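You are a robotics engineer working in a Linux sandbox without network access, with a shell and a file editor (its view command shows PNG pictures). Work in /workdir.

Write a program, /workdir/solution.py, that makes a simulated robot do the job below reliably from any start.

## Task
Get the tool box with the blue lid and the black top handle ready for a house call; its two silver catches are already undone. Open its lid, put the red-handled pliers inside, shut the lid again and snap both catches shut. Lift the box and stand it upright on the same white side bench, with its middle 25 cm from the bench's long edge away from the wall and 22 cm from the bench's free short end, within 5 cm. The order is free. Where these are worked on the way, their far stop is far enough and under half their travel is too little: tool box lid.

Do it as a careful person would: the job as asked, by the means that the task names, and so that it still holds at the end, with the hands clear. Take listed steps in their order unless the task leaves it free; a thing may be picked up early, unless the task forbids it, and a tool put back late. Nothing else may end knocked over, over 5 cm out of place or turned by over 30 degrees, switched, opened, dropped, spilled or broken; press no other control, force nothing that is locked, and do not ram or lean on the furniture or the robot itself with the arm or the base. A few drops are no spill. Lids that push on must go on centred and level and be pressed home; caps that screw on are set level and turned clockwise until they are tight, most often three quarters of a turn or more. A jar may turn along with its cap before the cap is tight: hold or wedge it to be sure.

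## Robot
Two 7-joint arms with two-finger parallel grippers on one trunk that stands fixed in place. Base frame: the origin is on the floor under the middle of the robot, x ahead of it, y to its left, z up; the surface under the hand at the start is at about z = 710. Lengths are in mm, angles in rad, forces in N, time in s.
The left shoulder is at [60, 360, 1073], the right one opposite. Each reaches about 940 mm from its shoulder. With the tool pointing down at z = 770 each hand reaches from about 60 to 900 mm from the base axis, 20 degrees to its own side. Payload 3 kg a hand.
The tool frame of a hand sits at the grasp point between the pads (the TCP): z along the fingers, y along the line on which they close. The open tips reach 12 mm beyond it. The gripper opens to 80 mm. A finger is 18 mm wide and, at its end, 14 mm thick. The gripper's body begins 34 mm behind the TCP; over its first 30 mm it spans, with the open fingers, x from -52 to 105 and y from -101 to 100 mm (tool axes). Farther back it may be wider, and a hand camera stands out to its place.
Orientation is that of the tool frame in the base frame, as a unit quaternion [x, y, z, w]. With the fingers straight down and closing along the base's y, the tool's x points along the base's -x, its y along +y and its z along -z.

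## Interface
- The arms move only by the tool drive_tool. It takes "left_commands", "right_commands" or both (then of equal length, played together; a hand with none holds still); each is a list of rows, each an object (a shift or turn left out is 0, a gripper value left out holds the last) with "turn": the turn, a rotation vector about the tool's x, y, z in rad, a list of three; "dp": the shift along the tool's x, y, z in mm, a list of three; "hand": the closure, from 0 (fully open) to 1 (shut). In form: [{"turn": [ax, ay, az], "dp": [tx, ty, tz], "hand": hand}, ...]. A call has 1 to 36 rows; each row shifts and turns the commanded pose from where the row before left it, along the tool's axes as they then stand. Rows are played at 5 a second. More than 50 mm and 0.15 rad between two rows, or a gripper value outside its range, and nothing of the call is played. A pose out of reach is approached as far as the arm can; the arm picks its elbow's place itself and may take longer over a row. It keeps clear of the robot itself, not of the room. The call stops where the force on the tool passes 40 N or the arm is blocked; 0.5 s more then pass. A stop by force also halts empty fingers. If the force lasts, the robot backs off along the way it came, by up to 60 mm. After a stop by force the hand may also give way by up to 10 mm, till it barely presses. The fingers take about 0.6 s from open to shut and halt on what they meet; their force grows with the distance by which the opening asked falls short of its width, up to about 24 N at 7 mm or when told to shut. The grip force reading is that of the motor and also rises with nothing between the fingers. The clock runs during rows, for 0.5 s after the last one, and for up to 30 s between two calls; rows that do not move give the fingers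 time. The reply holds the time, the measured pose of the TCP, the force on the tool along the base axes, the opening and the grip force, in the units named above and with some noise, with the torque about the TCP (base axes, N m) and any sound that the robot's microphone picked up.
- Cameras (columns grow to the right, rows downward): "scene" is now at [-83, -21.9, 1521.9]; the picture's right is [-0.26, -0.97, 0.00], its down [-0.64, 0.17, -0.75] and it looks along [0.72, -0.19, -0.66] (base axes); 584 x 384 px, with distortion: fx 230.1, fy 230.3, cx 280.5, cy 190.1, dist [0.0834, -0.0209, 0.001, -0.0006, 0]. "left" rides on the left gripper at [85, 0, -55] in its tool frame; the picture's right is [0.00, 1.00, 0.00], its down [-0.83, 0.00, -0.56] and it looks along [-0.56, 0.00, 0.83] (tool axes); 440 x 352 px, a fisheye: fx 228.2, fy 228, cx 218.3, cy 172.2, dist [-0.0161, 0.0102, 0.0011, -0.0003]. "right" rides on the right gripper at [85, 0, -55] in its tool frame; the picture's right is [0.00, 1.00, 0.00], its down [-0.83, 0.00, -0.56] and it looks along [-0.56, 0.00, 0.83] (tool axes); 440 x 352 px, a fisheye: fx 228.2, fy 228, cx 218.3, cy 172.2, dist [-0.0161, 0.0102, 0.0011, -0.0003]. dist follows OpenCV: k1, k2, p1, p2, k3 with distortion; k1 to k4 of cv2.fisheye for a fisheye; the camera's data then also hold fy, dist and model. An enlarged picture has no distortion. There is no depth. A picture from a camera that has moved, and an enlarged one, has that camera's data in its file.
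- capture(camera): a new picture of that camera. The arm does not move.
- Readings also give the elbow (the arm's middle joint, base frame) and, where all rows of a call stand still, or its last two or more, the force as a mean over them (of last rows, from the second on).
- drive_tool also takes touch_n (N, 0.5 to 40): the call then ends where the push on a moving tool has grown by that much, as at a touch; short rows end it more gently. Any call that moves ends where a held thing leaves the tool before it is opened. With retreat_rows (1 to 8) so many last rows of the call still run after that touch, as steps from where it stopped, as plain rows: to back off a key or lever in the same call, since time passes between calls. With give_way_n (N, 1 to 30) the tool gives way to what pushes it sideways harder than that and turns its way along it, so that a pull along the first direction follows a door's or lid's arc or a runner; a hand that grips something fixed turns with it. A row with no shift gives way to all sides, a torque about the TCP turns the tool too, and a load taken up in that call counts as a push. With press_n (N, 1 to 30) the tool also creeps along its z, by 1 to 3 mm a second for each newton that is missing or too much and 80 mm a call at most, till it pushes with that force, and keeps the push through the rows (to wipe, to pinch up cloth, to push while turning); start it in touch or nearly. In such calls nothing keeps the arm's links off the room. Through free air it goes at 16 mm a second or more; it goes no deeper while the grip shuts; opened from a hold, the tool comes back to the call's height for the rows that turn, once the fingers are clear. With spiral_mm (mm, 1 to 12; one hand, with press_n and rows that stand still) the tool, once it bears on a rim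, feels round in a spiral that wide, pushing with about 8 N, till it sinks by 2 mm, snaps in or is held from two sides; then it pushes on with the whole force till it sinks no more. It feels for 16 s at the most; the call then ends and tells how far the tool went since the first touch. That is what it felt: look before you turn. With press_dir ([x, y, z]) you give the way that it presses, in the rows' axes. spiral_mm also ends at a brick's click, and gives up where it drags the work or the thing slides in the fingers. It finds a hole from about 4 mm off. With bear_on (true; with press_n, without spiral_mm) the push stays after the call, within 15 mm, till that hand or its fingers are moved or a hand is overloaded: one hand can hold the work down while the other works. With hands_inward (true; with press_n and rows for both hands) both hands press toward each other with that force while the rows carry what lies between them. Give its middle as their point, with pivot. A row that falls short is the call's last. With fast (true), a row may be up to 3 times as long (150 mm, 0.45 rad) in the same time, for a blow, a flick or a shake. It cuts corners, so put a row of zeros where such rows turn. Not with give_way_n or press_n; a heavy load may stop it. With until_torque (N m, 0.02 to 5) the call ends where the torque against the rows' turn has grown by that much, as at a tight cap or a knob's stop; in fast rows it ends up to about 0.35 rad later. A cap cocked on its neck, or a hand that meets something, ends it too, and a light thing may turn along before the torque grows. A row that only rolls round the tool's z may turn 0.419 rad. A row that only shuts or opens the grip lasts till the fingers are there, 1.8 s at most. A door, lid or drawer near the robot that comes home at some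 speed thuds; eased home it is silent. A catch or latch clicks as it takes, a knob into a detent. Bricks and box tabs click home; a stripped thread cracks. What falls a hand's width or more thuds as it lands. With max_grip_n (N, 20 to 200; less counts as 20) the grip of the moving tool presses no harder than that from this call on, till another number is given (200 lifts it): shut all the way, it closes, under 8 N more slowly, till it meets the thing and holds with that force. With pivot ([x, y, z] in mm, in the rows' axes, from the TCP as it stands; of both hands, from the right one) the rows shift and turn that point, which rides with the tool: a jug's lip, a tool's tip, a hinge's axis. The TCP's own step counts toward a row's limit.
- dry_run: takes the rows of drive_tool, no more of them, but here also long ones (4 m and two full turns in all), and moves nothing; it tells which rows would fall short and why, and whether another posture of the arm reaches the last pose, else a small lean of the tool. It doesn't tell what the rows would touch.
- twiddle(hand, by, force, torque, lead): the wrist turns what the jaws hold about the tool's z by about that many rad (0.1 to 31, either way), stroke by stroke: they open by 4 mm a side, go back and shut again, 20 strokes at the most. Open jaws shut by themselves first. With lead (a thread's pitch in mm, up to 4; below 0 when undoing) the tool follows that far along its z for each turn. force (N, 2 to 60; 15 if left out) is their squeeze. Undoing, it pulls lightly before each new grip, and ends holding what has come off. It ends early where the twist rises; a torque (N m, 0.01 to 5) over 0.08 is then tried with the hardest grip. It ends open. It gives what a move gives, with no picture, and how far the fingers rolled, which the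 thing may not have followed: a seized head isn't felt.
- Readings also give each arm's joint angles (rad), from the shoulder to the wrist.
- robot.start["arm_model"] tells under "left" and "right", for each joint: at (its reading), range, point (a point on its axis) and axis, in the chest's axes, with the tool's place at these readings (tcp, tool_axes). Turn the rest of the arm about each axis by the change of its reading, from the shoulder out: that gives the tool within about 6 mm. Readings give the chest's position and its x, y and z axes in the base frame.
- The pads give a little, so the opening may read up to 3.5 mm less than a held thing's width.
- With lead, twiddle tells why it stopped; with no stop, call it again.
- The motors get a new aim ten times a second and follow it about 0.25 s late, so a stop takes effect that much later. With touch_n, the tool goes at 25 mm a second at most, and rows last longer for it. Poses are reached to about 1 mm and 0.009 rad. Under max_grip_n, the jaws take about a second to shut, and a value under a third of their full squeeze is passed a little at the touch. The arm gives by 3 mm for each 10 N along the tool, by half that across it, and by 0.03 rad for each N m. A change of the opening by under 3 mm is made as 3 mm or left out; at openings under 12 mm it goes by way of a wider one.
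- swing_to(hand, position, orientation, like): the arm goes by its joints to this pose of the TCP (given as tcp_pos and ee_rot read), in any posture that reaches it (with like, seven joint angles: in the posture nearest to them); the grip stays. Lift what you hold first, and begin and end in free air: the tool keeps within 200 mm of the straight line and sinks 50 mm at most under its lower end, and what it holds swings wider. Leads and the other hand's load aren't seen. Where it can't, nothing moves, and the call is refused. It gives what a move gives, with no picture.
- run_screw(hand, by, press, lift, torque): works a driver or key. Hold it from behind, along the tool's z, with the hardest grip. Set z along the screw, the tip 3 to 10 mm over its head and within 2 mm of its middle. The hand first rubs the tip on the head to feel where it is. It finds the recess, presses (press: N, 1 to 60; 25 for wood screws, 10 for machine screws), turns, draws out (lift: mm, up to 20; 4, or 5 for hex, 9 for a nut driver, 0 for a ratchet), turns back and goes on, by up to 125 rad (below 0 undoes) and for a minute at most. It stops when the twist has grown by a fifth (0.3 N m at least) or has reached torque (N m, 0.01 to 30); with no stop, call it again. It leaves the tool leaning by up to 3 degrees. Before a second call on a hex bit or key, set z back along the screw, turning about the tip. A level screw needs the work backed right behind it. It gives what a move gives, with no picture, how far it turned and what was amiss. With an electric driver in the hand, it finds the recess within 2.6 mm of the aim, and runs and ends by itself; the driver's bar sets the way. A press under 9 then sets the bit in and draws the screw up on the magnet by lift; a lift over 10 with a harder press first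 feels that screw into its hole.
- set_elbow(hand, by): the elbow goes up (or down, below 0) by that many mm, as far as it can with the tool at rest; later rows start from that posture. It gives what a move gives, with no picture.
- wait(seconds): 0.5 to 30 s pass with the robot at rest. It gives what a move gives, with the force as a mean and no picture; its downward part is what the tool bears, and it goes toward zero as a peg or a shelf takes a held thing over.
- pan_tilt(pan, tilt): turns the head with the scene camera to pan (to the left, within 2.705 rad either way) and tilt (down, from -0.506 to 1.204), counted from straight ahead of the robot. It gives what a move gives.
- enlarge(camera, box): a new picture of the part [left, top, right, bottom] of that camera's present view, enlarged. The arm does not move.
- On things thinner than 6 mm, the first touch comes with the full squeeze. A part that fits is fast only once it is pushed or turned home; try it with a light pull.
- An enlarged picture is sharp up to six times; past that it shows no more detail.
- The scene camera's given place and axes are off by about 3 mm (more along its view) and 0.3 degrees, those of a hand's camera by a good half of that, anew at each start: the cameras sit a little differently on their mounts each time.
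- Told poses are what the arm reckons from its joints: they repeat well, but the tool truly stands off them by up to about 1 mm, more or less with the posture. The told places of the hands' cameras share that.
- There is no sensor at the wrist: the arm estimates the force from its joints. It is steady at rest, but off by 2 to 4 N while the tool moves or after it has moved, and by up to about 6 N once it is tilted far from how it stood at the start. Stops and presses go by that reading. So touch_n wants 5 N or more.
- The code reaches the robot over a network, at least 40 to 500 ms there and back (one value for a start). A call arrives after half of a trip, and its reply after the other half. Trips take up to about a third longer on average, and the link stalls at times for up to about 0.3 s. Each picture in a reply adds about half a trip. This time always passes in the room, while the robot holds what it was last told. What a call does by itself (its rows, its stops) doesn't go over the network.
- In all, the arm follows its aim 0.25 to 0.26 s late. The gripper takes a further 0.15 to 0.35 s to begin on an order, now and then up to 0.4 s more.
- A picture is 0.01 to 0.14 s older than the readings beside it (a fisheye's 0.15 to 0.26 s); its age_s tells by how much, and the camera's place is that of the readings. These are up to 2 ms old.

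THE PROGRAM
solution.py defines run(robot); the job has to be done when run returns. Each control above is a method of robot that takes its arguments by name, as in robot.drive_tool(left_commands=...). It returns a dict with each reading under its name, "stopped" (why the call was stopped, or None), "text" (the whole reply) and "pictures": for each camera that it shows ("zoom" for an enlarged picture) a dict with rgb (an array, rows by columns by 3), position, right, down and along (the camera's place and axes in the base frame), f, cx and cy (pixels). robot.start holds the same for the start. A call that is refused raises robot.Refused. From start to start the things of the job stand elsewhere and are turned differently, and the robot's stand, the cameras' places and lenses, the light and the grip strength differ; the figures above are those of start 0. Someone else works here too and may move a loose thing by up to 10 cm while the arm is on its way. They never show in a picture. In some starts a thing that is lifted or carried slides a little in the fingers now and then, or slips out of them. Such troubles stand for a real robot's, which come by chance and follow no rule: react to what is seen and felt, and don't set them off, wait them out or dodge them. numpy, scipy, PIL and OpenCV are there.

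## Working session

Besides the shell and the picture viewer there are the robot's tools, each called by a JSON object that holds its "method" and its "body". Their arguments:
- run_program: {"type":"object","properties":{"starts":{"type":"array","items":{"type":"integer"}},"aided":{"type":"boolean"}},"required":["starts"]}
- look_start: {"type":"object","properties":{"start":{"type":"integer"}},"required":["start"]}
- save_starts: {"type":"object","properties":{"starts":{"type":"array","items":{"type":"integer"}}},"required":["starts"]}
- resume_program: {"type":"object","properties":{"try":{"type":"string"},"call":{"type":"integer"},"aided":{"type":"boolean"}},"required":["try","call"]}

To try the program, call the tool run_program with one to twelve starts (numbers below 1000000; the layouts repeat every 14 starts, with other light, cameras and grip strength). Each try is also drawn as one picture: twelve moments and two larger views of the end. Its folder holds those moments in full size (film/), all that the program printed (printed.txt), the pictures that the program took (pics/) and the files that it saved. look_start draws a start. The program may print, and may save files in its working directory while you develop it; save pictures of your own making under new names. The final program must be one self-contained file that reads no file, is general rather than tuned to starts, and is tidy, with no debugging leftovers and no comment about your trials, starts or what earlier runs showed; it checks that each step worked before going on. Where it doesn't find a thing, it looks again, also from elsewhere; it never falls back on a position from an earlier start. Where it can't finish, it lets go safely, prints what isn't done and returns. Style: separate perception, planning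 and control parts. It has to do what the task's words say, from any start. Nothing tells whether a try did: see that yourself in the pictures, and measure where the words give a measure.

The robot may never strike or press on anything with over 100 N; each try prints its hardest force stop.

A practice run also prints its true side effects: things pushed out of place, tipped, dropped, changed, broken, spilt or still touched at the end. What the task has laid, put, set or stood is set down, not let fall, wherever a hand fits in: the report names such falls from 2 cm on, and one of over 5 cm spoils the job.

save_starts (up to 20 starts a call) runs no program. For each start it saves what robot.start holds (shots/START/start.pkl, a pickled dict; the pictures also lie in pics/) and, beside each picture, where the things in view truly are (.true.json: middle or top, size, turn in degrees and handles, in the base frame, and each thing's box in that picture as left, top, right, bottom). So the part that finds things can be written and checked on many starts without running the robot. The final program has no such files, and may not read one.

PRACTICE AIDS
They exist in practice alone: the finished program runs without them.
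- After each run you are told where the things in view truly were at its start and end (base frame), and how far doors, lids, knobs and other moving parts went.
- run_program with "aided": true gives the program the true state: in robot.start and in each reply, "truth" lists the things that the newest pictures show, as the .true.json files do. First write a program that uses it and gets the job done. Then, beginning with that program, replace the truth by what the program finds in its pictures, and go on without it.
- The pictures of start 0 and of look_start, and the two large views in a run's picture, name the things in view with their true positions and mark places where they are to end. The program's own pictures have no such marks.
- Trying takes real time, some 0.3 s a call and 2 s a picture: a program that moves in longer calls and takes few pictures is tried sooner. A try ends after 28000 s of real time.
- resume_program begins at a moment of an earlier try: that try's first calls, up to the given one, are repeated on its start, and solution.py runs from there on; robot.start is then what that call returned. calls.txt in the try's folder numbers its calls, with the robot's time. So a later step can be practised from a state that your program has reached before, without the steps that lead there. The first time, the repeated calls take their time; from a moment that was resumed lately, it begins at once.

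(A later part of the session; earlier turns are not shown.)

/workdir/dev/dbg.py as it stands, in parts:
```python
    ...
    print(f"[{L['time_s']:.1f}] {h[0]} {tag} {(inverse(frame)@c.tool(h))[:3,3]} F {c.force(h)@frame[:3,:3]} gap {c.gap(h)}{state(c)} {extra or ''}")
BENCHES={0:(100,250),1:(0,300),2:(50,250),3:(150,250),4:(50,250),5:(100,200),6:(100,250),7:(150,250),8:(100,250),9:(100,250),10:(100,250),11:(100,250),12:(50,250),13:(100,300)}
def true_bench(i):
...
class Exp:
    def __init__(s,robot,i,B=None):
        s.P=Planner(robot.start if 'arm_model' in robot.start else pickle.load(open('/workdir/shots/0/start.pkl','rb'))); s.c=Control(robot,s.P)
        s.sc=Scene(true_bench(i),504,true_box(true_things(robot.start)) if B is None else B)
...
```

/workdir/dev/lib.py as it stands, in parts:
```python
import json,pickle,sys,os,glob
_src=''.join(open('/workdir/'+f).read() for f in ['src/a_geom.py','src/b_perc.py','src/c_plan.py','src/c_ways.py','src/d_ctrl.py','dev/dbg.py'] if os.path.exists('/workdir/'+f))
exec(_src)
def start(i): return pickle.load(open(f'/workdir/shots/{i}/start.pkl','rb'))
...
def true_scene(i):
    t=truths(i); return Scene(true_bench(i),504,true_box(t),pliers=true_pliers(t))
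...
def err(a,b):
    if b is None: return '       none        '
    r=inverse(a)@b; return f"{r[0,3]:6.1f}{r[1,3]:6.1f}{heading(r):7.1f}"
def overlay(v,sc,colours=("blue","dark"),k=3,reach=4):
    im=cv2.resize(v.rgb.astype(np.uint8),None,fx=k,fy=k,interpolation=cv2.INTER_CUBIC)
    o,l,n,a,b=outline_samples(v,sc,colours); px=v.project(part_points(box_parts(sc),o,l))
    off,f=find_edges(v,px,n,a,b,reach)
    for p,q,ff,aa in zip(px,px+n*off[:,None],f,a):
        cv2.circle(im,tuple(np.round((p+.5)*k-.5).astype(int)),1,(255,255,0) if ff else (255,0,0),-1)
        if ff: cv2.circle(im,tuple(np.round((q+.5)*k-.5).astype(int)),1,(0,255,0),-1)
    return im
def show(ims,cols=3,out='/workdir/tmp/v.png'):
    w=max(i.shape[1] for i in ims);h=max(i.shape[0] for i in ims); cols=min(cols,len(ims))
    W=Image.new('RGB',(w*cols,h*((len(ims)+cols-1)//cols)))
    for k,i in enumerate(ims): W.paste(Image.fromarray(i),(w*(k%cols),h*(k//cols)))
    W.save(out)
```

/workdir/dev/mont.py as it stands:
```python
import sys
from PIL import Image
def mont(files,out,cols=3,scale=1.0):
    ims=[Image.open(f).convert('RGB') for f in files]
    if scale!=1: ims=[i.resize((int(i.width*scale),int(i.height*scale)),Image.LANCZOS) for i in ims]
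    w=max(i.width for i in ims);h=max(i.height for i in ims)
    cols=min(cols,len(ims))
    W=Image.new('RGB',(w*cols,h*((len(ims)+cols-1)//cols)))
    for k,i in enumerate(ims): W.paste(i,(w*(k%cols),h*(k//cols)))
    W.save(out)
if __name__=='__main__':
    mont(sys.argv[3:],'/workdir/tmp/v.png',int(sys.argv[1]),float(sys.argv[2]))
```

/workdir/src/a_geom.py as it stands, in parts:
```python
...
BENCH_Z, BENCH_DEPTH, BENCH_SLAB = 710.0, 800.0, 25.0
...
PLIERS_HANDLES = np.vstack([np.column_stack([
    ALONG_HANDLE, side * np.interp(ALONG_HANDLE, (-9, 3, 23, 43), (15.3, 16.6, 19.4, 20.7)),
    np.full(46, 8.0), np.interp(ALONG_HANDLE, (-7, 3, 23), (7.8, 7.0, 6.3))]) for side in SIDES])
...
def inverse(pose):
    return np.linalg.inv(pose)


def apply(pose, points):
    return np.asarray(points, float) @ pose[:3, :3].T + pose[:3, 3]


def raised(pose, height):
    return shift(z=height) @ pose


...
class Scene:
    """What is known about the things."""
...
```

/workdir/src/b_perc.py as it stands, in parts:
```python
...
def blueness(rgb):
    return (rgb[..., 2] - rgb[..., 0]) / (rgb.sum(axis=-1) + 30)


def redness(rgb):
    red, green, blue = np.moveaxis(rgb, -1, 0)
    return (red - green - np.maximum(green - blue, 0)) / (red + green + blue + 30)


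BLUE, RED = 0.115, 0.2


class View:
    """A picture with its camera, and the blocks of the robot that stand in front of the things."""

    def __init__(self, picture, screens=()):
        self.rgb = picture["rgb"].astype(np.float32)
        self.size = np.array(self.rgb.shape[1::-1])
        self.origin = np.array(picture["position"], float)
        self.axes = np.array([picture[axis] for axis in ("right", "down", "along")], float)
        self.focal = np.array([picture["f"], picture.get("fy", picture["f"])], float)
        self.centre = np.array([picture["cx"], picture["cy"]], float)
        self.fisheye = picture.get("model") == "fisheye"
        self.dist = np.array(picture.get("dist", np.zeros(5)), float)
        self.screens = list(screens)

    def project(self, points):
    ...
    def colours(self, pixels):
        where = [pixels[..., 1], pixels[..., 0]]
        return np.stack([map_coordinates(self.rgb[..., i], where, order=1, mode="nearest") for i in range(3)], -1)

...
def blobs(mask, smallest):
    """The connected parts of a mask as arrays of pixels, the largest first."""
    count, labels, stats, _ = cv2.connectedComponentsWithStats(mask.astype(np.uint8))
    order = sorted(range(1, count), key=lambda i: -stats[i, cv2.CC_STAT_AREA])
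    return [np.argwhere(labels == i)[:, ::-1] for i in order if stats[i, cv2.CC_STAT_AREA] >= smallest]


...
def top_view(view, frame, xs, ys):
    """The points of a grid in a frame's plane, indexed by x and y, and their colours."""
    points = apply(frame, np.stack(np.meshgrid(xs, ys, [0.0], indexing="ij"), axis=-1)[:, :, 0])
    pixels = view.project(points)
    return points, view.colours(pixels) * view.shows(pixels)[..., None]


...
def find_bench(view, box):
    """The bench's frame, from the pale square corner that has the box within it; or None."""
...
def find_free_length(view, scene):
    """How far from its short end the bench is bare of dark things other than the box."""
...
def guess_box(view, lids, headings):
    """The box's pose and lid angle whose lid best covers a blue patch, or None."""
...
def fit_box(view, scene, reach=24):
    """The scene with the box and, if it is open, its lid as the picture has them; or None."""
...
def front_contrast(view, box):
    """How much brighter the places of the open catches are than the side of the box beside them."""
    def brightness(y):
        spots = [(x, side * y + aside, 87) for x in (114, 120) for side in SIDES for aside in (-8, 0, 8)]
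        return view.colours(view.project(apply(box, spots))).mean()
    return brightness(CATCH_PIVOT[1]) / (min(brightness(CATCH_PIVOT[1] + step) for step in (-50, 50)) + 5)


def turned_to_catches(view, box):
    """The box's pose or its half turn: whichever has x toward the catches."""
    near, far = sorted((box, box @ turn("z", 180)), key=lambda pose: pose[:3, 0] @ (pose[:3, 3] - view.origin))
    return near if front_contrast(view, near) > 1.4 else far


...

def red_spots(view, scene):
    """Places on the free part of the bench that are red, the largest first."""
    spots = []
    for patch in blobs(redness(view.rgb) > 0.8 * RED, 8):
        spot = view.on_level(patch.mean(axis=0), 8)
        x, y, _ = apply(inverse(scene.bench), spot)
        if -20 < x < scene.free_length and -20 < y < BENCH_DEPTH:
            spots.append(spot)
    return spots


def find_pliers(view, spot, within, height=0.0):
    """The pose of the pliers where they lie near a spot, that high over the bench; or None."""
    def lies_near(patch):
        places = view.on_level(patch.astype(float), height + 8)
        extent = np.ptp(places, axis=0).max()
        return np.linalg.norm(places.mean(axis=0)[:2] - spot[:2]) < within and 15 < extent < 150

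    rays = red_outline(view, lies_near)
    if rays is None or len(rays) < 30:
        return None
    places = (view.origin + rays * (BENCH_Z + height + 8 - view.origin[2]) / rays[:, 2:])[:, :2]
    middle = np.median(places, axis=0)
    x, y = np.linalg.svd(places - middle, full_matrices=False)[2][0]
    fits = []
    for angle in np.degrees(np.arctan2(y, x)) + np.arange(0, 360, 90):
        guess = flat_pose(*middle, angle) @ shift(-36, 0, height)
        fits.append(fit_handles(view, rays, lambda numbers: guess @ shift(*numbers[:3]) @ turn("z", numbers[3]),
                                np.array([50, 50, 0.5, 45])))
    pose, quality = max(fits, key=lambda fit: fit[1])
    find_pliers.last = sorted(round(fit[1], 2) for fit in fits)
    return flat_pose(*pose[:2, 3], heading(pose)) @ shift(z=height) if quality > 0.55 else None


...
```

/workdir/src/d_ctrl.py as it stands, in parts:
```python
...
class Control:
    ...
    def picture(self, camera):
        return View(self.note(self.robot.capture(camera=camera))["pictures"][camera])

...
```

View /workdir/tmp/v.png

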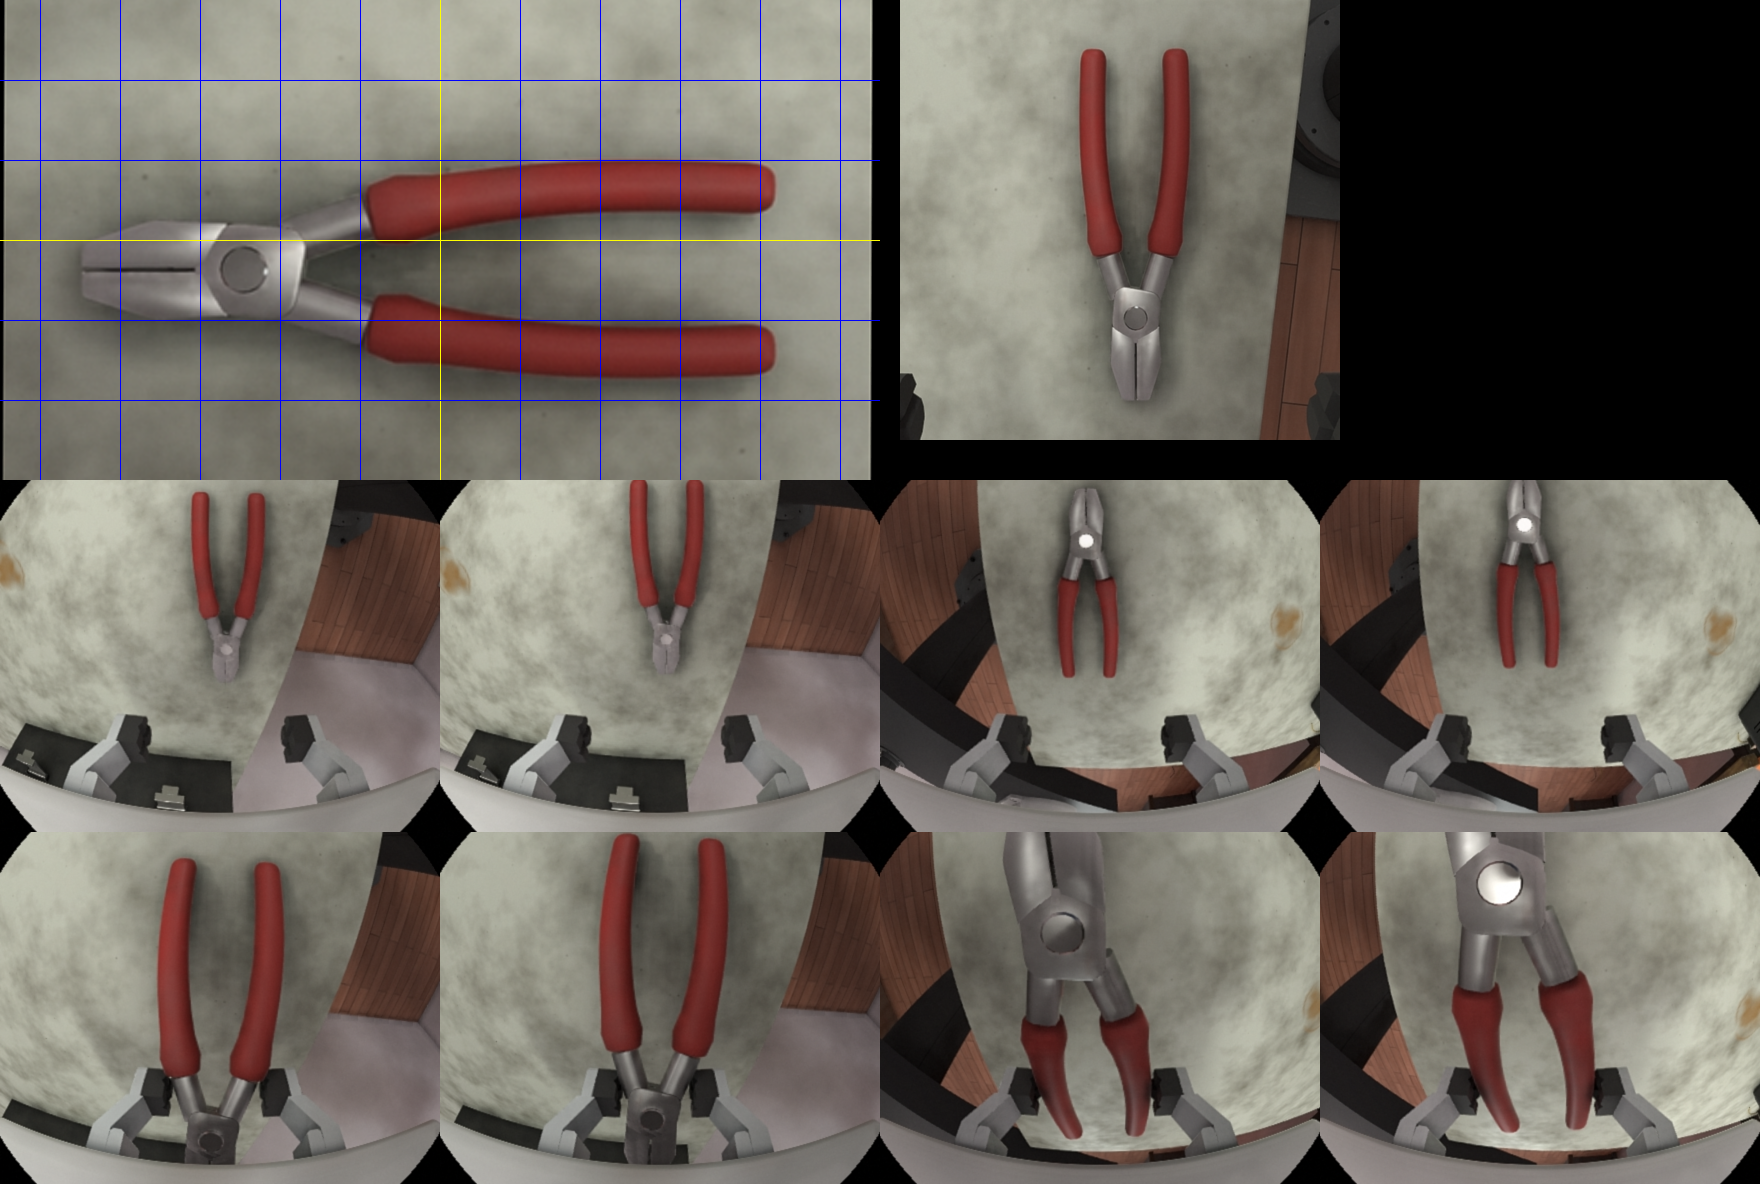

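{"method": "save_starts", "body": {"starts": [14,15,16,17,18,19,20,21,22,23,24,25,26,27,28,29,30,31,32,33]}}

```text
shots/14: start.pkl, pics/000_scene.true.json, pics/000_right.true.json, pics/000_left.true.json
shots/15: start.pkl, pics/000_scene.true.json, pics/000_right.true.json, pics/000_left.true.json
shots/16: start.pkl, pics/000_scene.true.json, pics/000_right.true.json, pics/000_left.true.json
shots/17: start.pkl, pics/000_scene.true.json, pics/000_right.true.json, pics/000_left.true.json
shots/18: start.pkl, pics/000_scene.true.json, pics/000_right.true.json, pics/000_left.true.json
shots/19: start.pkl, pics/000_scene.true.json, pics/000_right.true.json, pics/000_left.true.json
shots/20: start.pkl, pics/000_scene.true.json, pics/000_right.true.json, pics/000_left.true.json
shots/21: start.pkl, pics/000_scene.true.json, pics/000_right.true.json, pics/000_left.true.json
shots/22: start.pkl, pics/000_scene.true.json, pics/000_right.true.json, pics/000_left.true.json
shots/23: start.pkl, pics/000_scene.true.json, pics/000_right.true.json, pics/000_left.true.json
shots/24: start.pkl, pics/000_scene.true.json, pics/000_right.true.json, pics/000_left.true.json
shots/25: start.pkl, pics/000_scene.true.json, pics/000_right.true.json, pics/000_left.true.json
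shots/26: start.pkl, pics/000_scene.true.json, pics/000_right.true.json, pics/000_left.true.json
shots/27: start.pkl, pics/000_scene.true.json, pics/000_right.true.json, pics/000_left.true.json
shots/28: start.pkl, pics/000_scene.true.json, pics/000_right.true.json, pics/000_left.true.json
shots/29: start.pkl, pics/000_scene.true.json, pics/000_right.true.json, pics/000_left.true.json
shots/30: start.pkl, pics/000_scene.true.json, pics/000_right.true.json, pics/000_left.true.json
shots/31: start.pkl, pics/000_scene.true.json, pics/000_right.true.json, pics/000_left.true.json
shots/32: start.pkl, pics/000_scene.true.json, pics/000_right.true.json, pics/000_left.true.json
shots/33: start.pkl, pics/000_scene.true.json, pics/000_right.true.json, pics/000_left.true.json
```

{"method": "save_starts", "body": {"starts": [34,35,36,37,38,39,40,41,42,43,44,45,46,47,48,49,50,51,52,53]}}

```text
shots/34: start.pkl, pics/000_scene.true.json, pics/000_right.true.json, pics/000_left.true.json
shots/35: start.pkl, pics/000_scene.true.json, pics/000_right.true.json, pics/000_left.true.json
shots/36: start.pkl, pics/000_scene.true.json, pics/000_right.true.json, pics/000_left.true.json
shots/37: start.pkl, pics/000_scene.true.json, pics/000_right.true.json, pics/000_left.true.json
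shots/38: start.pkl, pics/000_scene.true.json, pics/000_right.true.json, pics/000_left.true.json
shots/39: start.pkl, pics/000_scene.true.json, pics/000_right.true.json, pics/000_left.true.json
shots/40: start.pkl, pics/000_scene.true.json, pics/000_right.true.json, pics/000_left.true.json
shots/41: start.pkl, pics/000_scene.true.json, pics/000_right.true.json, pics/000_left.true.json
shots/42: start.pkl, pics/000_scene.true.json, pics/000_right.true.json, pics/000_left.true.json
shots/43: start.pkl, pics/000_scene.true.json, pics/000_right.true.json, pics/000_left.true.json
shots/44: start.pkl, pics/000_scene.true.json, pics/000_right.true.json, pics/000_left.true.json
shots/45: start.pkl, pics/000_scene.true.json, pics/000_right.true.json, pics/000_left.true.json
shots/46: start.pkl, pics/000_scene.true.json, pics/000_right.true.json, pics/000_left.true.json
shots/47: start.pkl, pics/000_scene.true.json, pics/000_right.true.json, pics/000_left.true.json
shots/48: start.pkl, pics/000_scene.true.json, pics/000_right.true.json, pics/000_left.true.json
shots/49: start.pkl, pics/000_scene.true.json, pics/000_right.true.json, pics/000_left.true.json
shots/50: start.pkl, pics/000_scene.true.json, pics/000_right.true.json, pics/000_left.true.json
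shots/51: start.pkl, pics/000_scene.true.json, pics/000_right.true.json, pics/000_left.true.json
shots/52: start.pkl, pics/000_scene.true.json, pics/000_right.true.json, pics/000_left.true.json
shots/53: start.pkl, pics/000_scene.true.json, pics/000_right.true.json, pics/000_left.true.json
```

```bash
cd /workdir; cat > tmp/t4.py <<'EOF'
exec(open('/workdir/dev/lib.py').read())
np.set_printoptions(precision=2)
rows=[];ims=[]
for i in range(54):
    st=start(i); T=true_scene(i); v=View(st['pictures']['scene'])
    def col(F,P): return np.median(v.colours(v.project(apply(F,P))),axis=0)
    ys=np.linspace(-170,170,15)
    top=col(T.box,[(50,y,173) for y in ys]); front=col(T.box,[(100,y,152) for y in ys]); body=col(T.box,[(100,y,30) for y in ys])
    bench=col(T.bench,[(x,y,0) for x in (30,450) for y in range(30,300,20)]); wall=col(T.bench,[(x,810,350) for x in range(-100,300,20)])
    px=v.colours(v.project(apply(T.pliers,PLIERS_HANDLES[:,:3])))
    rows.append([blueness(top),blueness(front),blueness(body),blueness(bench),blueness(wall),np.percentile(redness(px),70),*bench])
    if i in (1,2,5,7,11,3):
        b=np.clip(blueness(cv2.blur(v.rgb,(3,3)))/.25,0,1); r=np.clip(redness(v.rgb)/.4,0,1)
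        ims.append((np.dstack([r,r*0,b])*255).astype(np.uint8))
rows=np.array(rows); print('top front body bench wall red'); print(rows.min(0)); print(np.median(rows,0)); print(rows.max(0)); print(rows[np.argsort(rows[:,0])[[0,1,2,3,-2,-1]]])
show(ims,3)
EOF
python3 tmp/t4.py
```

```text
top front body bench wall red
[  0.08   0.07  -0.07  -0.07  -0.06   0.07 139.46 135.18 123.35]
[  0.13   0.14  -0.03  -0.02  -0.01   0.22 171.42 171.58 157.14]
[  0.17   0.21   0.03   0.03   0.04   0.3  215.13 211.24 201.56]
[[  0.08   0.12  -0.07  -0.07  -0.06   0.28 197.85 180.08 159.26]
 [  0.08   0.07  -0.07  -0.06  -0.05   0.26 159.86 152.45 131.06]
 [  0.09   0.13  -0.06  -0.05  -0.04   0.26 172.3  166.4  146.82]
 [  0.09   0.09  -0.07  -0.05  -0.03   0.18 184.71 179.56 156.15]
 [  0.17   0.2    0.03   0.03   0.04   0.26 173.69 184.8  188.92]
 [  0.17   0.19   0.02   0.02   0.03   0.17 169.07 180.95 180.72]]
```

View /workdir/tmp/v.png

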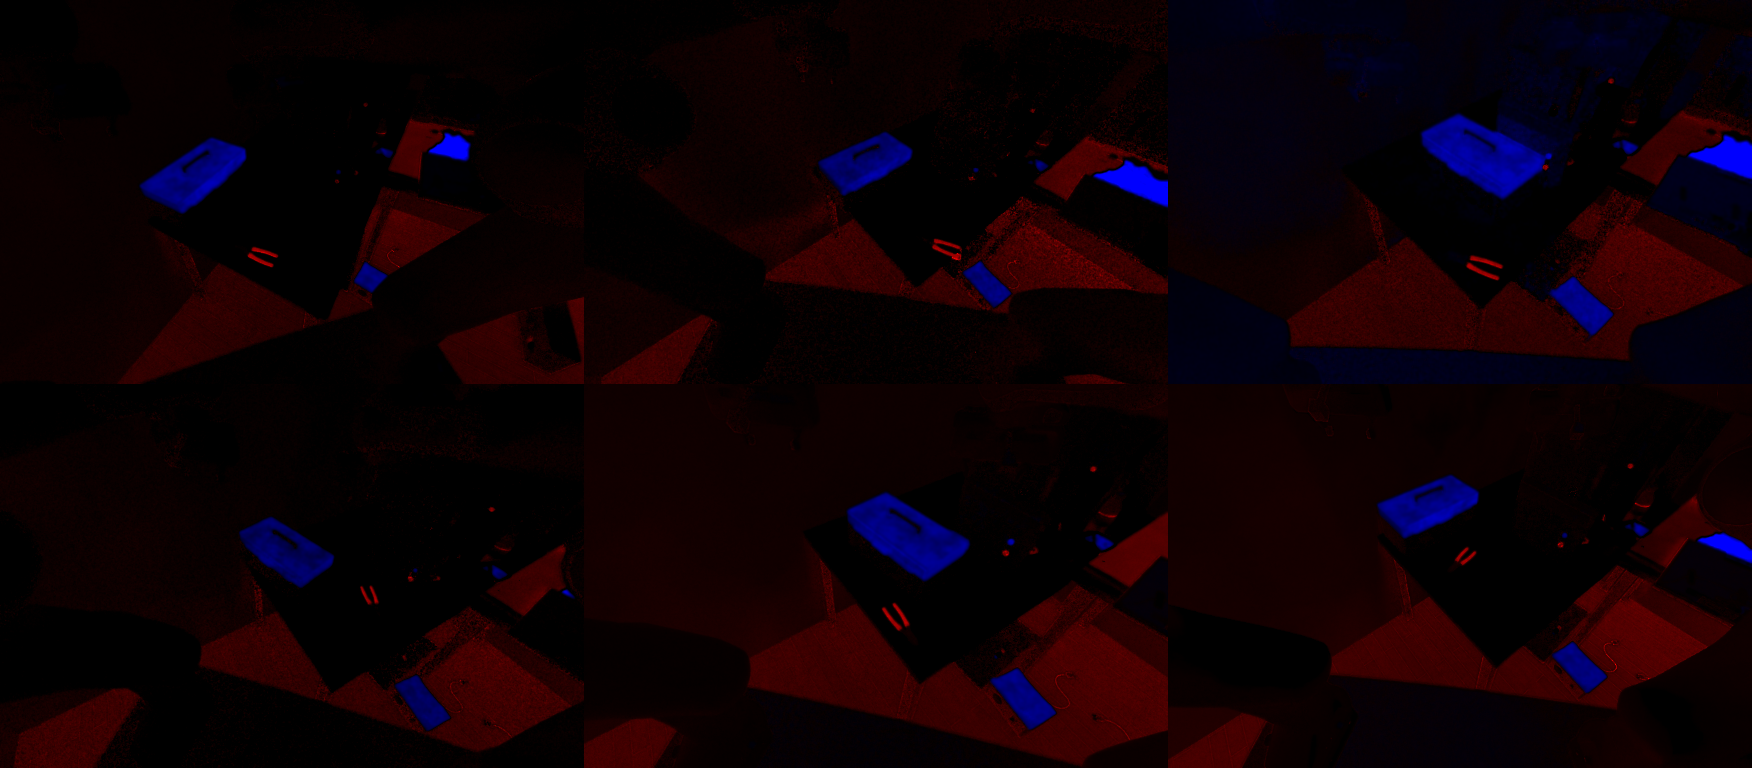

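```bash
cd /workdir; cat > tmp/t5.py <<'EOF'
import json,glob,collections
D=collections.defaultdict(dict)
for i in range(54):
    for f in glob.glob(f'/workdir/shots/{i}/pics/*.true.json'):
        for k in json.load(open(f))['things']:
            if 'tool box' in k['name'] or k['name']=='pliers': continue
            c=k.get('centre') or k.get('top')
            D[i%14][k['name']]=(round((c[0]+c[1])/2**.5),round((c[0]-c[1])/2**.5),k.get('size'))
for i in sorted(D): print(i,D[i])
EOF
python3 tmp/t5.py; cat tmp/ortho.py | head -30
```

```text
1 {'white side bench': (250, 500, [520.0, 320.0])}
2 {'white side bench': (350, 450, [520.0, 320.0]), 'portable television': (333, 791, [330.0, 74.0, 250.0]), 'small black monitor': (405, 903, [300.0, 66.0, 400.0])}
3 {'white side bench': (450, 450, [520.0, 320.0]), 'portable television': (433, 791, [330.0, 74.0, 250.0])}
4 {'white side bench': (350, 450, [520.0, 320.0]), 'portable television': (333, 791, [330.0, 74.0, 250.0]), 'small black monitor': (405, 903, [300.0, 66.0, 400.0])}
5 {'white side bench': (400, 400, [520.0, 320.0])}
6 {'white side bench': (400, 450, [520.0, 320.0])}
8 {'white side bench': (400, 450, [520.0, 320.0])}
9 {'white side bench': (400, 450, [520.0, 320.0])}
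10 {'white side bench': (400, 450, [520.0, 320.0])}
11 {'white side bench': (400, 450, [520.0, 320.0]), 'portable television': (383, 791, [330.0, 74.0, 250.0]), 'small black monitor': (455, 903, [300.0, 66.0, 400.0])}
12 {'white side bench': (350, 450, [520.0, 320.0]), 'portable television': (333, 791, [330.0, 74.0, 250.0]), 'small black monitor': (405, 903, [300.0, 66.0, 400.0])}
13 {'white side bench': (400, 500, [520.0, 320.0])}
import sys,json; sys.path.insert(0,'/workdir/dev')
from base import *
# ortho view of bench plane in 45deg axes
e1=unit([1,1,0]); e2=unit([1,-1,0])
out=[]
for i in range(14):
    d=pickle.load(open(f'shots/{i}/start.pkl','rb')); pic=d['pictures']['scene']
    s=np.arange(-50,1000,3.); t=np.arange(100,1300,3.)
    S,T=np.meshgrid(s,t)
    P=S[...,None]*e1+T[...,None]*e2+[0,0,710]
    uv=project(pic,P.reshape(-1,3)).reshape(*S.shape,2).astype(np.float32)
    im=cv2.remap(pic['rgb'],uv[...,0],uv[...,1],cv2.INTER_LINEAR)
    g=cv2.cvtColor(im,cv2.COLOR_RGB2LAB)[...,1].astype(float)
    m=cv2.GaussianBlur(g,(0,0),1)<130
    n,lab,st,_=cv2.connectedComponentsWithStats(m.astype(np.uint8))
    k=1+np.argmax(st[1:,4]); 
    seen={}
    for c in ['scene','left','right']:
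        for q in json.load(open(f'shots/{i}/pics/000_{c}.true.json'))['things']: seen[q['name']]=q
    txt=''
    for nme in ['tool box','pliers','white side bench','portable television','small black monitor']:
        if nme in seen:
            p=np.array(seen[nme].get('centre',seen[nme].get('top'))); txt+=f" {nme[:8]} ({p@e1:.0f},{p@e2:.0f}) yaw {seen[nme]['yaw']}"
    print(i,txt)
    for v in range(0,1000,100): cv2.line(im,(int((v+50)/3),0),(int((v+50)/3),400),(255,255,0),1) if v%500==0 else cv2.line(im,(int((v+50)/3),0),(int((v+50)/3),8),(255,255,0),1)
    for v in range(100,1300,100): cv2.line(im,(0,int((v-100)/3)),(350 if v%500==0 else 8,int((v-100)/3)),(255,255,0),1)
    out.append(im)
out.append(out[0]*0)
Image.fromarray(np.vstack([np.hstack(out[k*5:k*5+5]) for k in range(3)])).save('tmp/v.png')
```

{"method": "look_start", "body": {"start": 1}}

```text
time_s: 0.0
left_tcp_pos: [475.5, 227.8, 1245.9]
left_ee_rot: [0.0, 1.0, 0.0, 0.0]
left_force: [0.0, 0.0, 0.0]
left_torque: [0.0, 0.0, 0.0]
left_finger_gap: 80.0
left_gripper_force: 0.0
left_joint angles: [0.122, -0.384, 0.148, 2.019, 0.056, 1.504, 0.257]
left_elbow: [16.2, 353.0, 1396.8]
right_tcp_pos: [501.5, -172.5, 1222.1]
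right_ee_rot: [-0.001, 1.0, 0.0, 0.0]
right_force: [0.0, 0.0, 0.0]
right_torque: [0.0, 0.0, 0.0]
right_finger_gap: 80.0
right_gripper_force: 0.0
right_joint angles: [0.234, -0.258, 0.147, 1.962, 0.037, 1.436, 0.368]
right_elbow: [55.0, -348.9, 1399.0]
chest position: [-0.1, -0.0, 1072.9]
chest axes: [[1.0, 0.0002, 0.0], [-0.0002, 1.0, 0.0], [0.0, 0.0, 1.0]]
head pan, tilt: [-0.274, 0.738]
pictures: runs/021_start1/pics/000_scene.png, runs/021_start1/pics/000_right.png, runs/021_start1/pics/000_left.png
```

```bash
cd /workdir; python3 dev/mont.py 1 2 runs/021_start1/pics/000_scene.png; grep -h "white side" shots/1/pics/*.true.json | python3 -c "
import sys,json
for l in sys.stdin:
    for k in json.loads(l)['things']:
        if 'bench' in k['name']: print(k)"
```

```text
{'name': 'white side bench', 'top': [530.0, -177.0, 710.0], 'size': [520.0, 320.0], 'yaw': -135.0, 'box': [-4, -41, 243, 267]}
{'name': 'white side bench', 'top': [530.0, -177.0, 710.0], 'size': [520.0, 320.0], 'yaw': -135.0, 'box': [31, -40, 346, 276]}
{'name': 'white side bench', 'top': [530.0, -177.0, 710.0], 'size': [520.0, 320.0], 'yaw': -135.0, 'box': [146, 113, 409, 331]}
```

View /workdir/tmp/v.png

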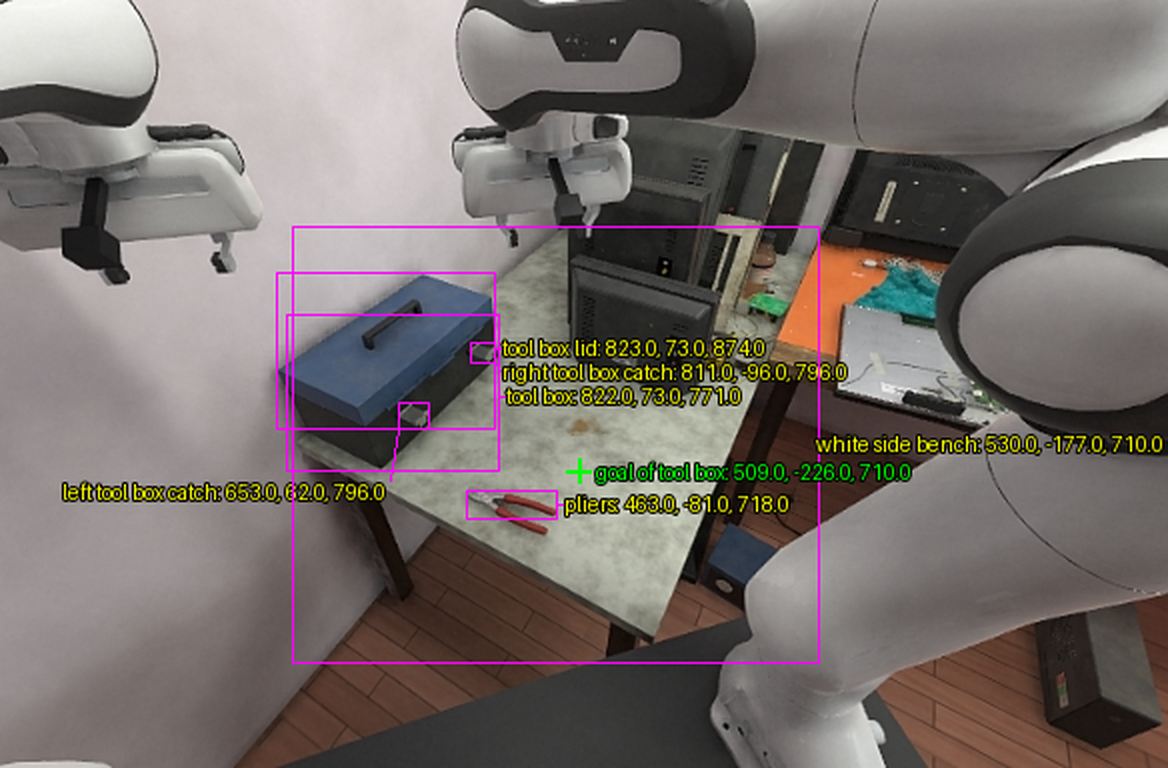

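```bash
cd /workdir; sed -i 's/1:(0,300)/1:(-50,300)/' dev/dbg.py; python3 - <<'EOF'
s=open('src/b_perc.py').read()
s=s.replace('''BLUE, RED = 0.115, 0.2
''','''BLUE, RED = 0.075, 0.18


def white_balance(picture):
    """Gains that take a camera's colour cast out of the walls and other pale things."""
    rgb = picture["rgb"].reshape(-1, 3).astype(float)
    pale = np.median(rgb[(rgb.min(axis=1) > np.median(rgb.min(axis=1))) & (rgb.max(axis=1) < 250)], axis=0)
    return pale.mean() / pale
''')
s=s.replace('''    def __init__(self, picture, screens=()):
        self.rgb = picture["rgb"].astype(np.float32)''','''    def __init__(self, picture, gains, screens=()):
        self.rgb = (picture["rgb"] * gains).astype(np.float32)''')
a=s.index("def red_spots"); b=s.index("def find_pliers")
s=s[:a]+'''def red_spots(view, scene):
    """Places on the free part of the bench that are red, the largest first."""
    xs, ys = np.arange(8, scene.free_length - 10, 3.0), np.arange(8, BENCH_DEPTH - 8, 3.0)
    points, colours = top_view(view, raised(scene.bench, 8), xs, ys)
    red = cv2.morphologyEx((redness(colours) > RED / 2).astype(np.uint8), cv2.MORPH_CLOSE, np.ones((13, 13)))
    return [points[patch[:, 1], patch[:, 0]].mean(axis=0) for patch in blobs(red, 25)]


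'''+s[b:]
open('src/b_perc.py','w').write(s)
EOF
cat > tmp/t3.py <<'EOF'
exec(open('/workdir/dev/lib.py').read())
find_pliers.last=None; ims=[]
for i in range(54):
    st=start(i); T=true_scene(i); pic=st['pictures']['scene']; v=View(pic,white_balance(pic)); t0=time.time()
    box,lid=guess_box(v,[0],range(0,180,5)); g=box; box=turned_to_catches(v,box); t1=time.time()
    sc=fit_box(v,Scene(None,0,box),8); t2=time.time()
    if sc is None: 
        print('fail',fit_box.last); sc=Scene(None,0,box)
    if len(ims)<4 and i in (0,1,3,11):
        u,w=v.project(box[:3,3]+(0,0,90)).astype(int); ims.append(overlay(v,sc,k=5)[(w-65)*5:(w+65)*5,(u-85)*5:(u+85)*5])
    bench=find_bench(v,sc.box); t3=time.time()
    sc=replace(sc,bench=bench); sc.free_length=find_free_length(v,sc)
    sp=red_spots(v,sc)
    print(i,'g',err(T.box,box),'fit',err(T.box,sc.box),f'{fit_box.last[1]:.2f} fc {front_contrast(v,sc.box):.1f}','bench',err(T.bench,bench),sc.free_length,[apply(inverse(T.pliers),q)[:2].round() for q in sp])
show(ims,2)
EOF
python3 tmp/t3.py
```

```text
0 g    0.3  -3.3   -2.3 fit   -0.2  -2.9   -0.1 0.95 fc 1.9 bench    0.8   0.6    0.2 513.0 [array([37.,  1.])]
1 g   -7.3   4.3    0.2 fit   -8.2   3.0    0.2 0.94 fc 1.6 bench    5.0   8.4   -0.0 516.0 [array([32.,  3.])]
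2 g   -7.8   0.4 -179.8 fit   -9.1  -1.3 -179.4 0.82 fc 0.9 bench    3.8   4.5    0.5 513.0 [array([27.,  6.])]
3 g  -19.7  16.2 -175.7 fit   -8.6   0.2 -179.9 0.74 fc 1.1 bench    9.0  -1.2   -0.1 513.0 [array([43.,  6.])]
4 g   -4.7   9.4   -2.1 fit   -6.2   7.4    0.2 0.95 fc 1.5 bench   10.9   3.0    0.4 519.0 [array([28.,  3.])]
5 g    6.0  -0.3   -2.9 fit    3.7   0.1    0.1 0.97 fc 1.9 bench    0.0   0.5    0.1 510.0 [array([34.,  5.])]
6 g   -2.6  -5.9   -0.9 fit   -1.3  -5.3    0.2 0.94 fc 1.8 bench    0.4   5.4   -0.6 513.0 [array([37., -3.])]
7 g   -0.5  -1.4   -1.5 fit   -2.2  -3.6   -0.2 0.95 fc 1.9 bench    0.5   4.8   -0.5 513.0 [array([43., -0.])]
8 g  -11.8   7.9    0.2 fit  -11.8   5.9    0.2 0.92 fc 1.8 bench    3.5   4.4   -0.4 519.0 [array([34.,  9.])]
9 g    6.9   6.2    0.7 fit    7.3   1.1   -0.1 0.96 fc 1.8 bench   -5.5   1.4   -0.2 507.0 [array([40.,  8.])]
10 g  -14.9   3.2   -0.0 fit  -18.7   2.4    0.2 0.92 fc 1.6 bench    1.2  16.0   -0.3 516.0 [array([24.,  0.])]
11 g    0.4  11.7   -0.0 fit   -1.8   9.0   -0.4 0.92 fc 1.7 bench    5.7  -1.2   -0.5 513.0 [array([47., -3.])]
12 g  -15.7   0.4    1.1 fit  -13.0  -4.6    0.0 0.89 fc 1.7 bench    5.2   3.6   -0.1 519.0 [array([42.,  4.])]
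13 g    2.1   2.6  178.2 fit   -0.5   4.0  179.8 0.79 fc 1.2 bench    1.0   0.0   -0.6 513.0 [array([37., -3.])]
14 g    6.8  -1.3   -2.3 fit    3.8  -2.8    0.2 0.94 fc 1.9 bench   -1.1   5.0   -0.1 507.0 [array([34.,  1.])]
15 g  -12.5   3.7    0.2 fit  -13.0   1.1    0.3 0.92 fc 1.7 bench    4.7   9.9   -0.2 510.0 [array([30.,  1.])]
16 g    1.1   5.2    0.2 fit   -1.1   5.3   -0.3 0.94 fc 1.6 bench    3.0  -1.2   -0.3 516.0 [array([35.,  2.])]
17 g  -13.5  16.1 -175.7 fit    0.1   3.8 -179.9 0.78 fc 1.0 bench   -1.6  -3.1   -0.4 516.0 [array([43., -3.])]
18 g    3.5  -3.3   -2.1 fit   -1.4  -1.2   -0.1 0.90 fc 1.7 bench   -4.4   4.6   -0.7 507.0 [array([35., -3.])]
19 g    0.9  -8.4   -2.8 fit    1.2  -7.2    0.1 0.96 fc 1.7 bench   -1.2   7.2    0.3 513.0 [array([42.,  5.])]
20 g   -2.4   6.2   -0.9 fit   -2.5   0.4   -0.0 0.97 fc 1.8 bench   -1.4  -0.9   -0.5 516.0 [array([38.,  1.])]
21 g  -13.7  -4.7   -1.5 fit  -11.4  -4.9    0.2 0.91 fc 1.8 bench   10.2   2.7   -0.4 519.0 [array([44., -8.])]
22 g   -1.1   4.3    0.2 fit   -3.8   3.0    0.3 0.91 fc 1.8 bench    4.5   2.9   -0.1 513.0 [array([37.,  3.])]
23 g   -8.8  -7.1    0.7 fit   -6.3  -4.3    0.0 0.90 fc 1.9 bench    7.2  -0.9    0.0 519.0 [array([35., -7.])]
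24 g   -0.8  -1.7   -0.0 fit   -4.0  -2.7    0.1 0.94 fc 1.8 bench   -1.6   4.4   -0.1 513.0 [array([36., -2.])]
25 g    4.0  -6.6   -0.0 fit   -0.3  -6.1    0.1 0.91 fc 1.7 bench   -6.3   0.3   -0.2 510.0 [array([32.,  0.])]
26 g   -6.9   5.1    1.1 fit   -5.1  -1.3   -0.1 0.90 fc 1.7 bench    3.3   1.6   -0.1 516.0 [array([39., -0.])]
27 g  -11.4   0.3    3.2 fit  -13.0  -0.3    0.7 0.91 fc 1.6 bench    2.5   8.8    0.3 513.0 [array([49.,  3.])]
28 g    2.0  -9.0   -2.3 fit    2.6  -5.0   -0.0 0.95 fc 2.0 bench   -3.6   3.2   -0.1 513.0 [array([35.,  2.])]
29 g   -3.4   3.8    0.2 fit   -3.5   1.2    0.2 0.97 fc 1.8 bench    3.9   2.2    0.4 516.0 [array([37.,  0.])]
30 g   -1.7   3.4    0.2 fit   -2.8   3.2    0.1 0.85 fc 1.8 bench    2.8   3.8   -0.1 510.0 [array([30.,  5.])]
31 g   -8.2  14.4 -175.7 fit   -0.8  -3.9 -179.8 0.84 fc 1.1 bench    1.7   6.2    0.0 513.0 [array([36.,  0.])]
32 g    1.8  -6.8   -2.1 fit   -2.9  -5.6   -0.3 0.96 fc 1.5 bench   -5.1   5.7   -0.4 507.0 [array([38., -7.])]
33 g    5.1   3.8   -2.9 fit    2.1   0.6   -0.2 0.96 fc 1.7 bench    1.3  -0.5    0.5 510.0 [array([36.,  4.])]
34 g  -11.8   0.9   -0.9 fit   -9.8  -3.7    0.1 0.92 fc 1.7 bench    8.4   5.5   -0.1 519.0 [array([31., -0.])]
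35 g   -5.7  -2.9   -1.5 fit   -3.7  -7.5   -0.1 0.89 fc 2.1 bench    2.2   6.1    0.2 519.0 [array([46., -0.])]
36 g   -7.1   4.9    0.2 fit   -7.8   1.9    0.1 0.91 fc 1.8 bench    1.6   6.1    0.2 510.0 [array([32.,  4.])]
37 g   -4.0   0.5    0.7 fit   -4.6  -0.5    0.0 0.97 fc 1.8 bench    4.3   1.6   -0.5 510.0 [array([32., -3.])]
38 g   15.6   1.1   -0.0 fit    9.8   1.8   -0.3 0.97 fc 1.5 bench   -0.1  -4.2   -0.4 507.0 [array([44.,  0.])]
39 g   -1.9   1.1   -0.0 fit   -9.0   0.8    0.4 0.90 fc 1.6 bench   -0.4   5.3   -0.3 516.0 [array([41.,  6.])]
40 g    1.1  -0.9    1.1 fit    0.0 -10.0    0.4 0.92 fc 1.7 bench    1.4  10.8   -0.3 504.0 [array([34.,  7.])]
41 g   -8.2   5.7    3.0 fit   -8.9   4.2    0.0 0.90 fc 1.7 bench    4.0   5.2    0.4 516.0 [array([45., -1.])]
42 g   -4.5   9.4   -2.3 fit   -5.6   8.3    0.0 0.95 fc 1.8 bench    7.1  -9.1   -0.3 513.0 [array([48., -8.])]
43 g   -0.6  -1.0    0.2 fit   -4.5  -1.1    0.4 0.91 fc 1.6 bench    1.5   4.5    0.0 513.0 [array([34., -2.])]
44 g   -2.3  -2.1    0.2 fit   -6.4   0.2    0.2 0.93 fc 1.5 bench    3.2   6.4    0.3 510.0 [array([26.,  4.])]
45 g  -16.6   8.2 -175.7 fit   -3.5  -3.3 -179.8 0.86 fc 1.2 bench    7.3   6.6   -0.1 510.0 [array([39.,  4.])]
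46 g    1.3   0.2   -2.1 fit   -0.5   0.2   -0.3 0.94 fc 1.8 bench    0.6  -0.0    0.2 516.0 [array([38., -1.])]
47 g    0.9  -3.4   -2.8 fit    0.1  -3.3    0.2 0.98 fc 1.8 bench    2.3   4.2    0.0 513.0 [array([41.,  0.])]
48 g   -6.1   2.5   -1.1 fit   -3.9  -4.3    0.2 0.91 fc 1.7 bench    5.2   0.3    0.2 516.0 [array([34., -1.])]
49 g   -8.6  -6.9   -1.5 fit   -8.8 -10.5    0.0 0.96 fc 1.9 bench    6.2   6.1    0.1 522.0 [array([49., -4.])]
50 g    4.0  -3.8    0.2 fit    0.2  -1.5    0.7 0.94 fc 1.7 bench    5.1   2.6    0.0 507.0 [array([37., -1.])]
51 g    2.6  -2.9    0.7 fit    3.2  -3.1    0.2 0.97 fc 1.9 bench   -1.9   1.3   -0.4 513.0 [array([39.,  2.])]
52 g   -1.0  -0.2   -0.0 fit   -5.1  -0.6    0.1 0.90 fc 1.8 bench   -0.3   1.8   -0.2 513.0 [array([36., -2.])]
53 g   -5.7   1.8   -0.0 fit   -7.7   1.1    0.1 0.90 fc 1.8 bench    1.0   6.2    0.2 516.0 [array([40.,  5.])]
```

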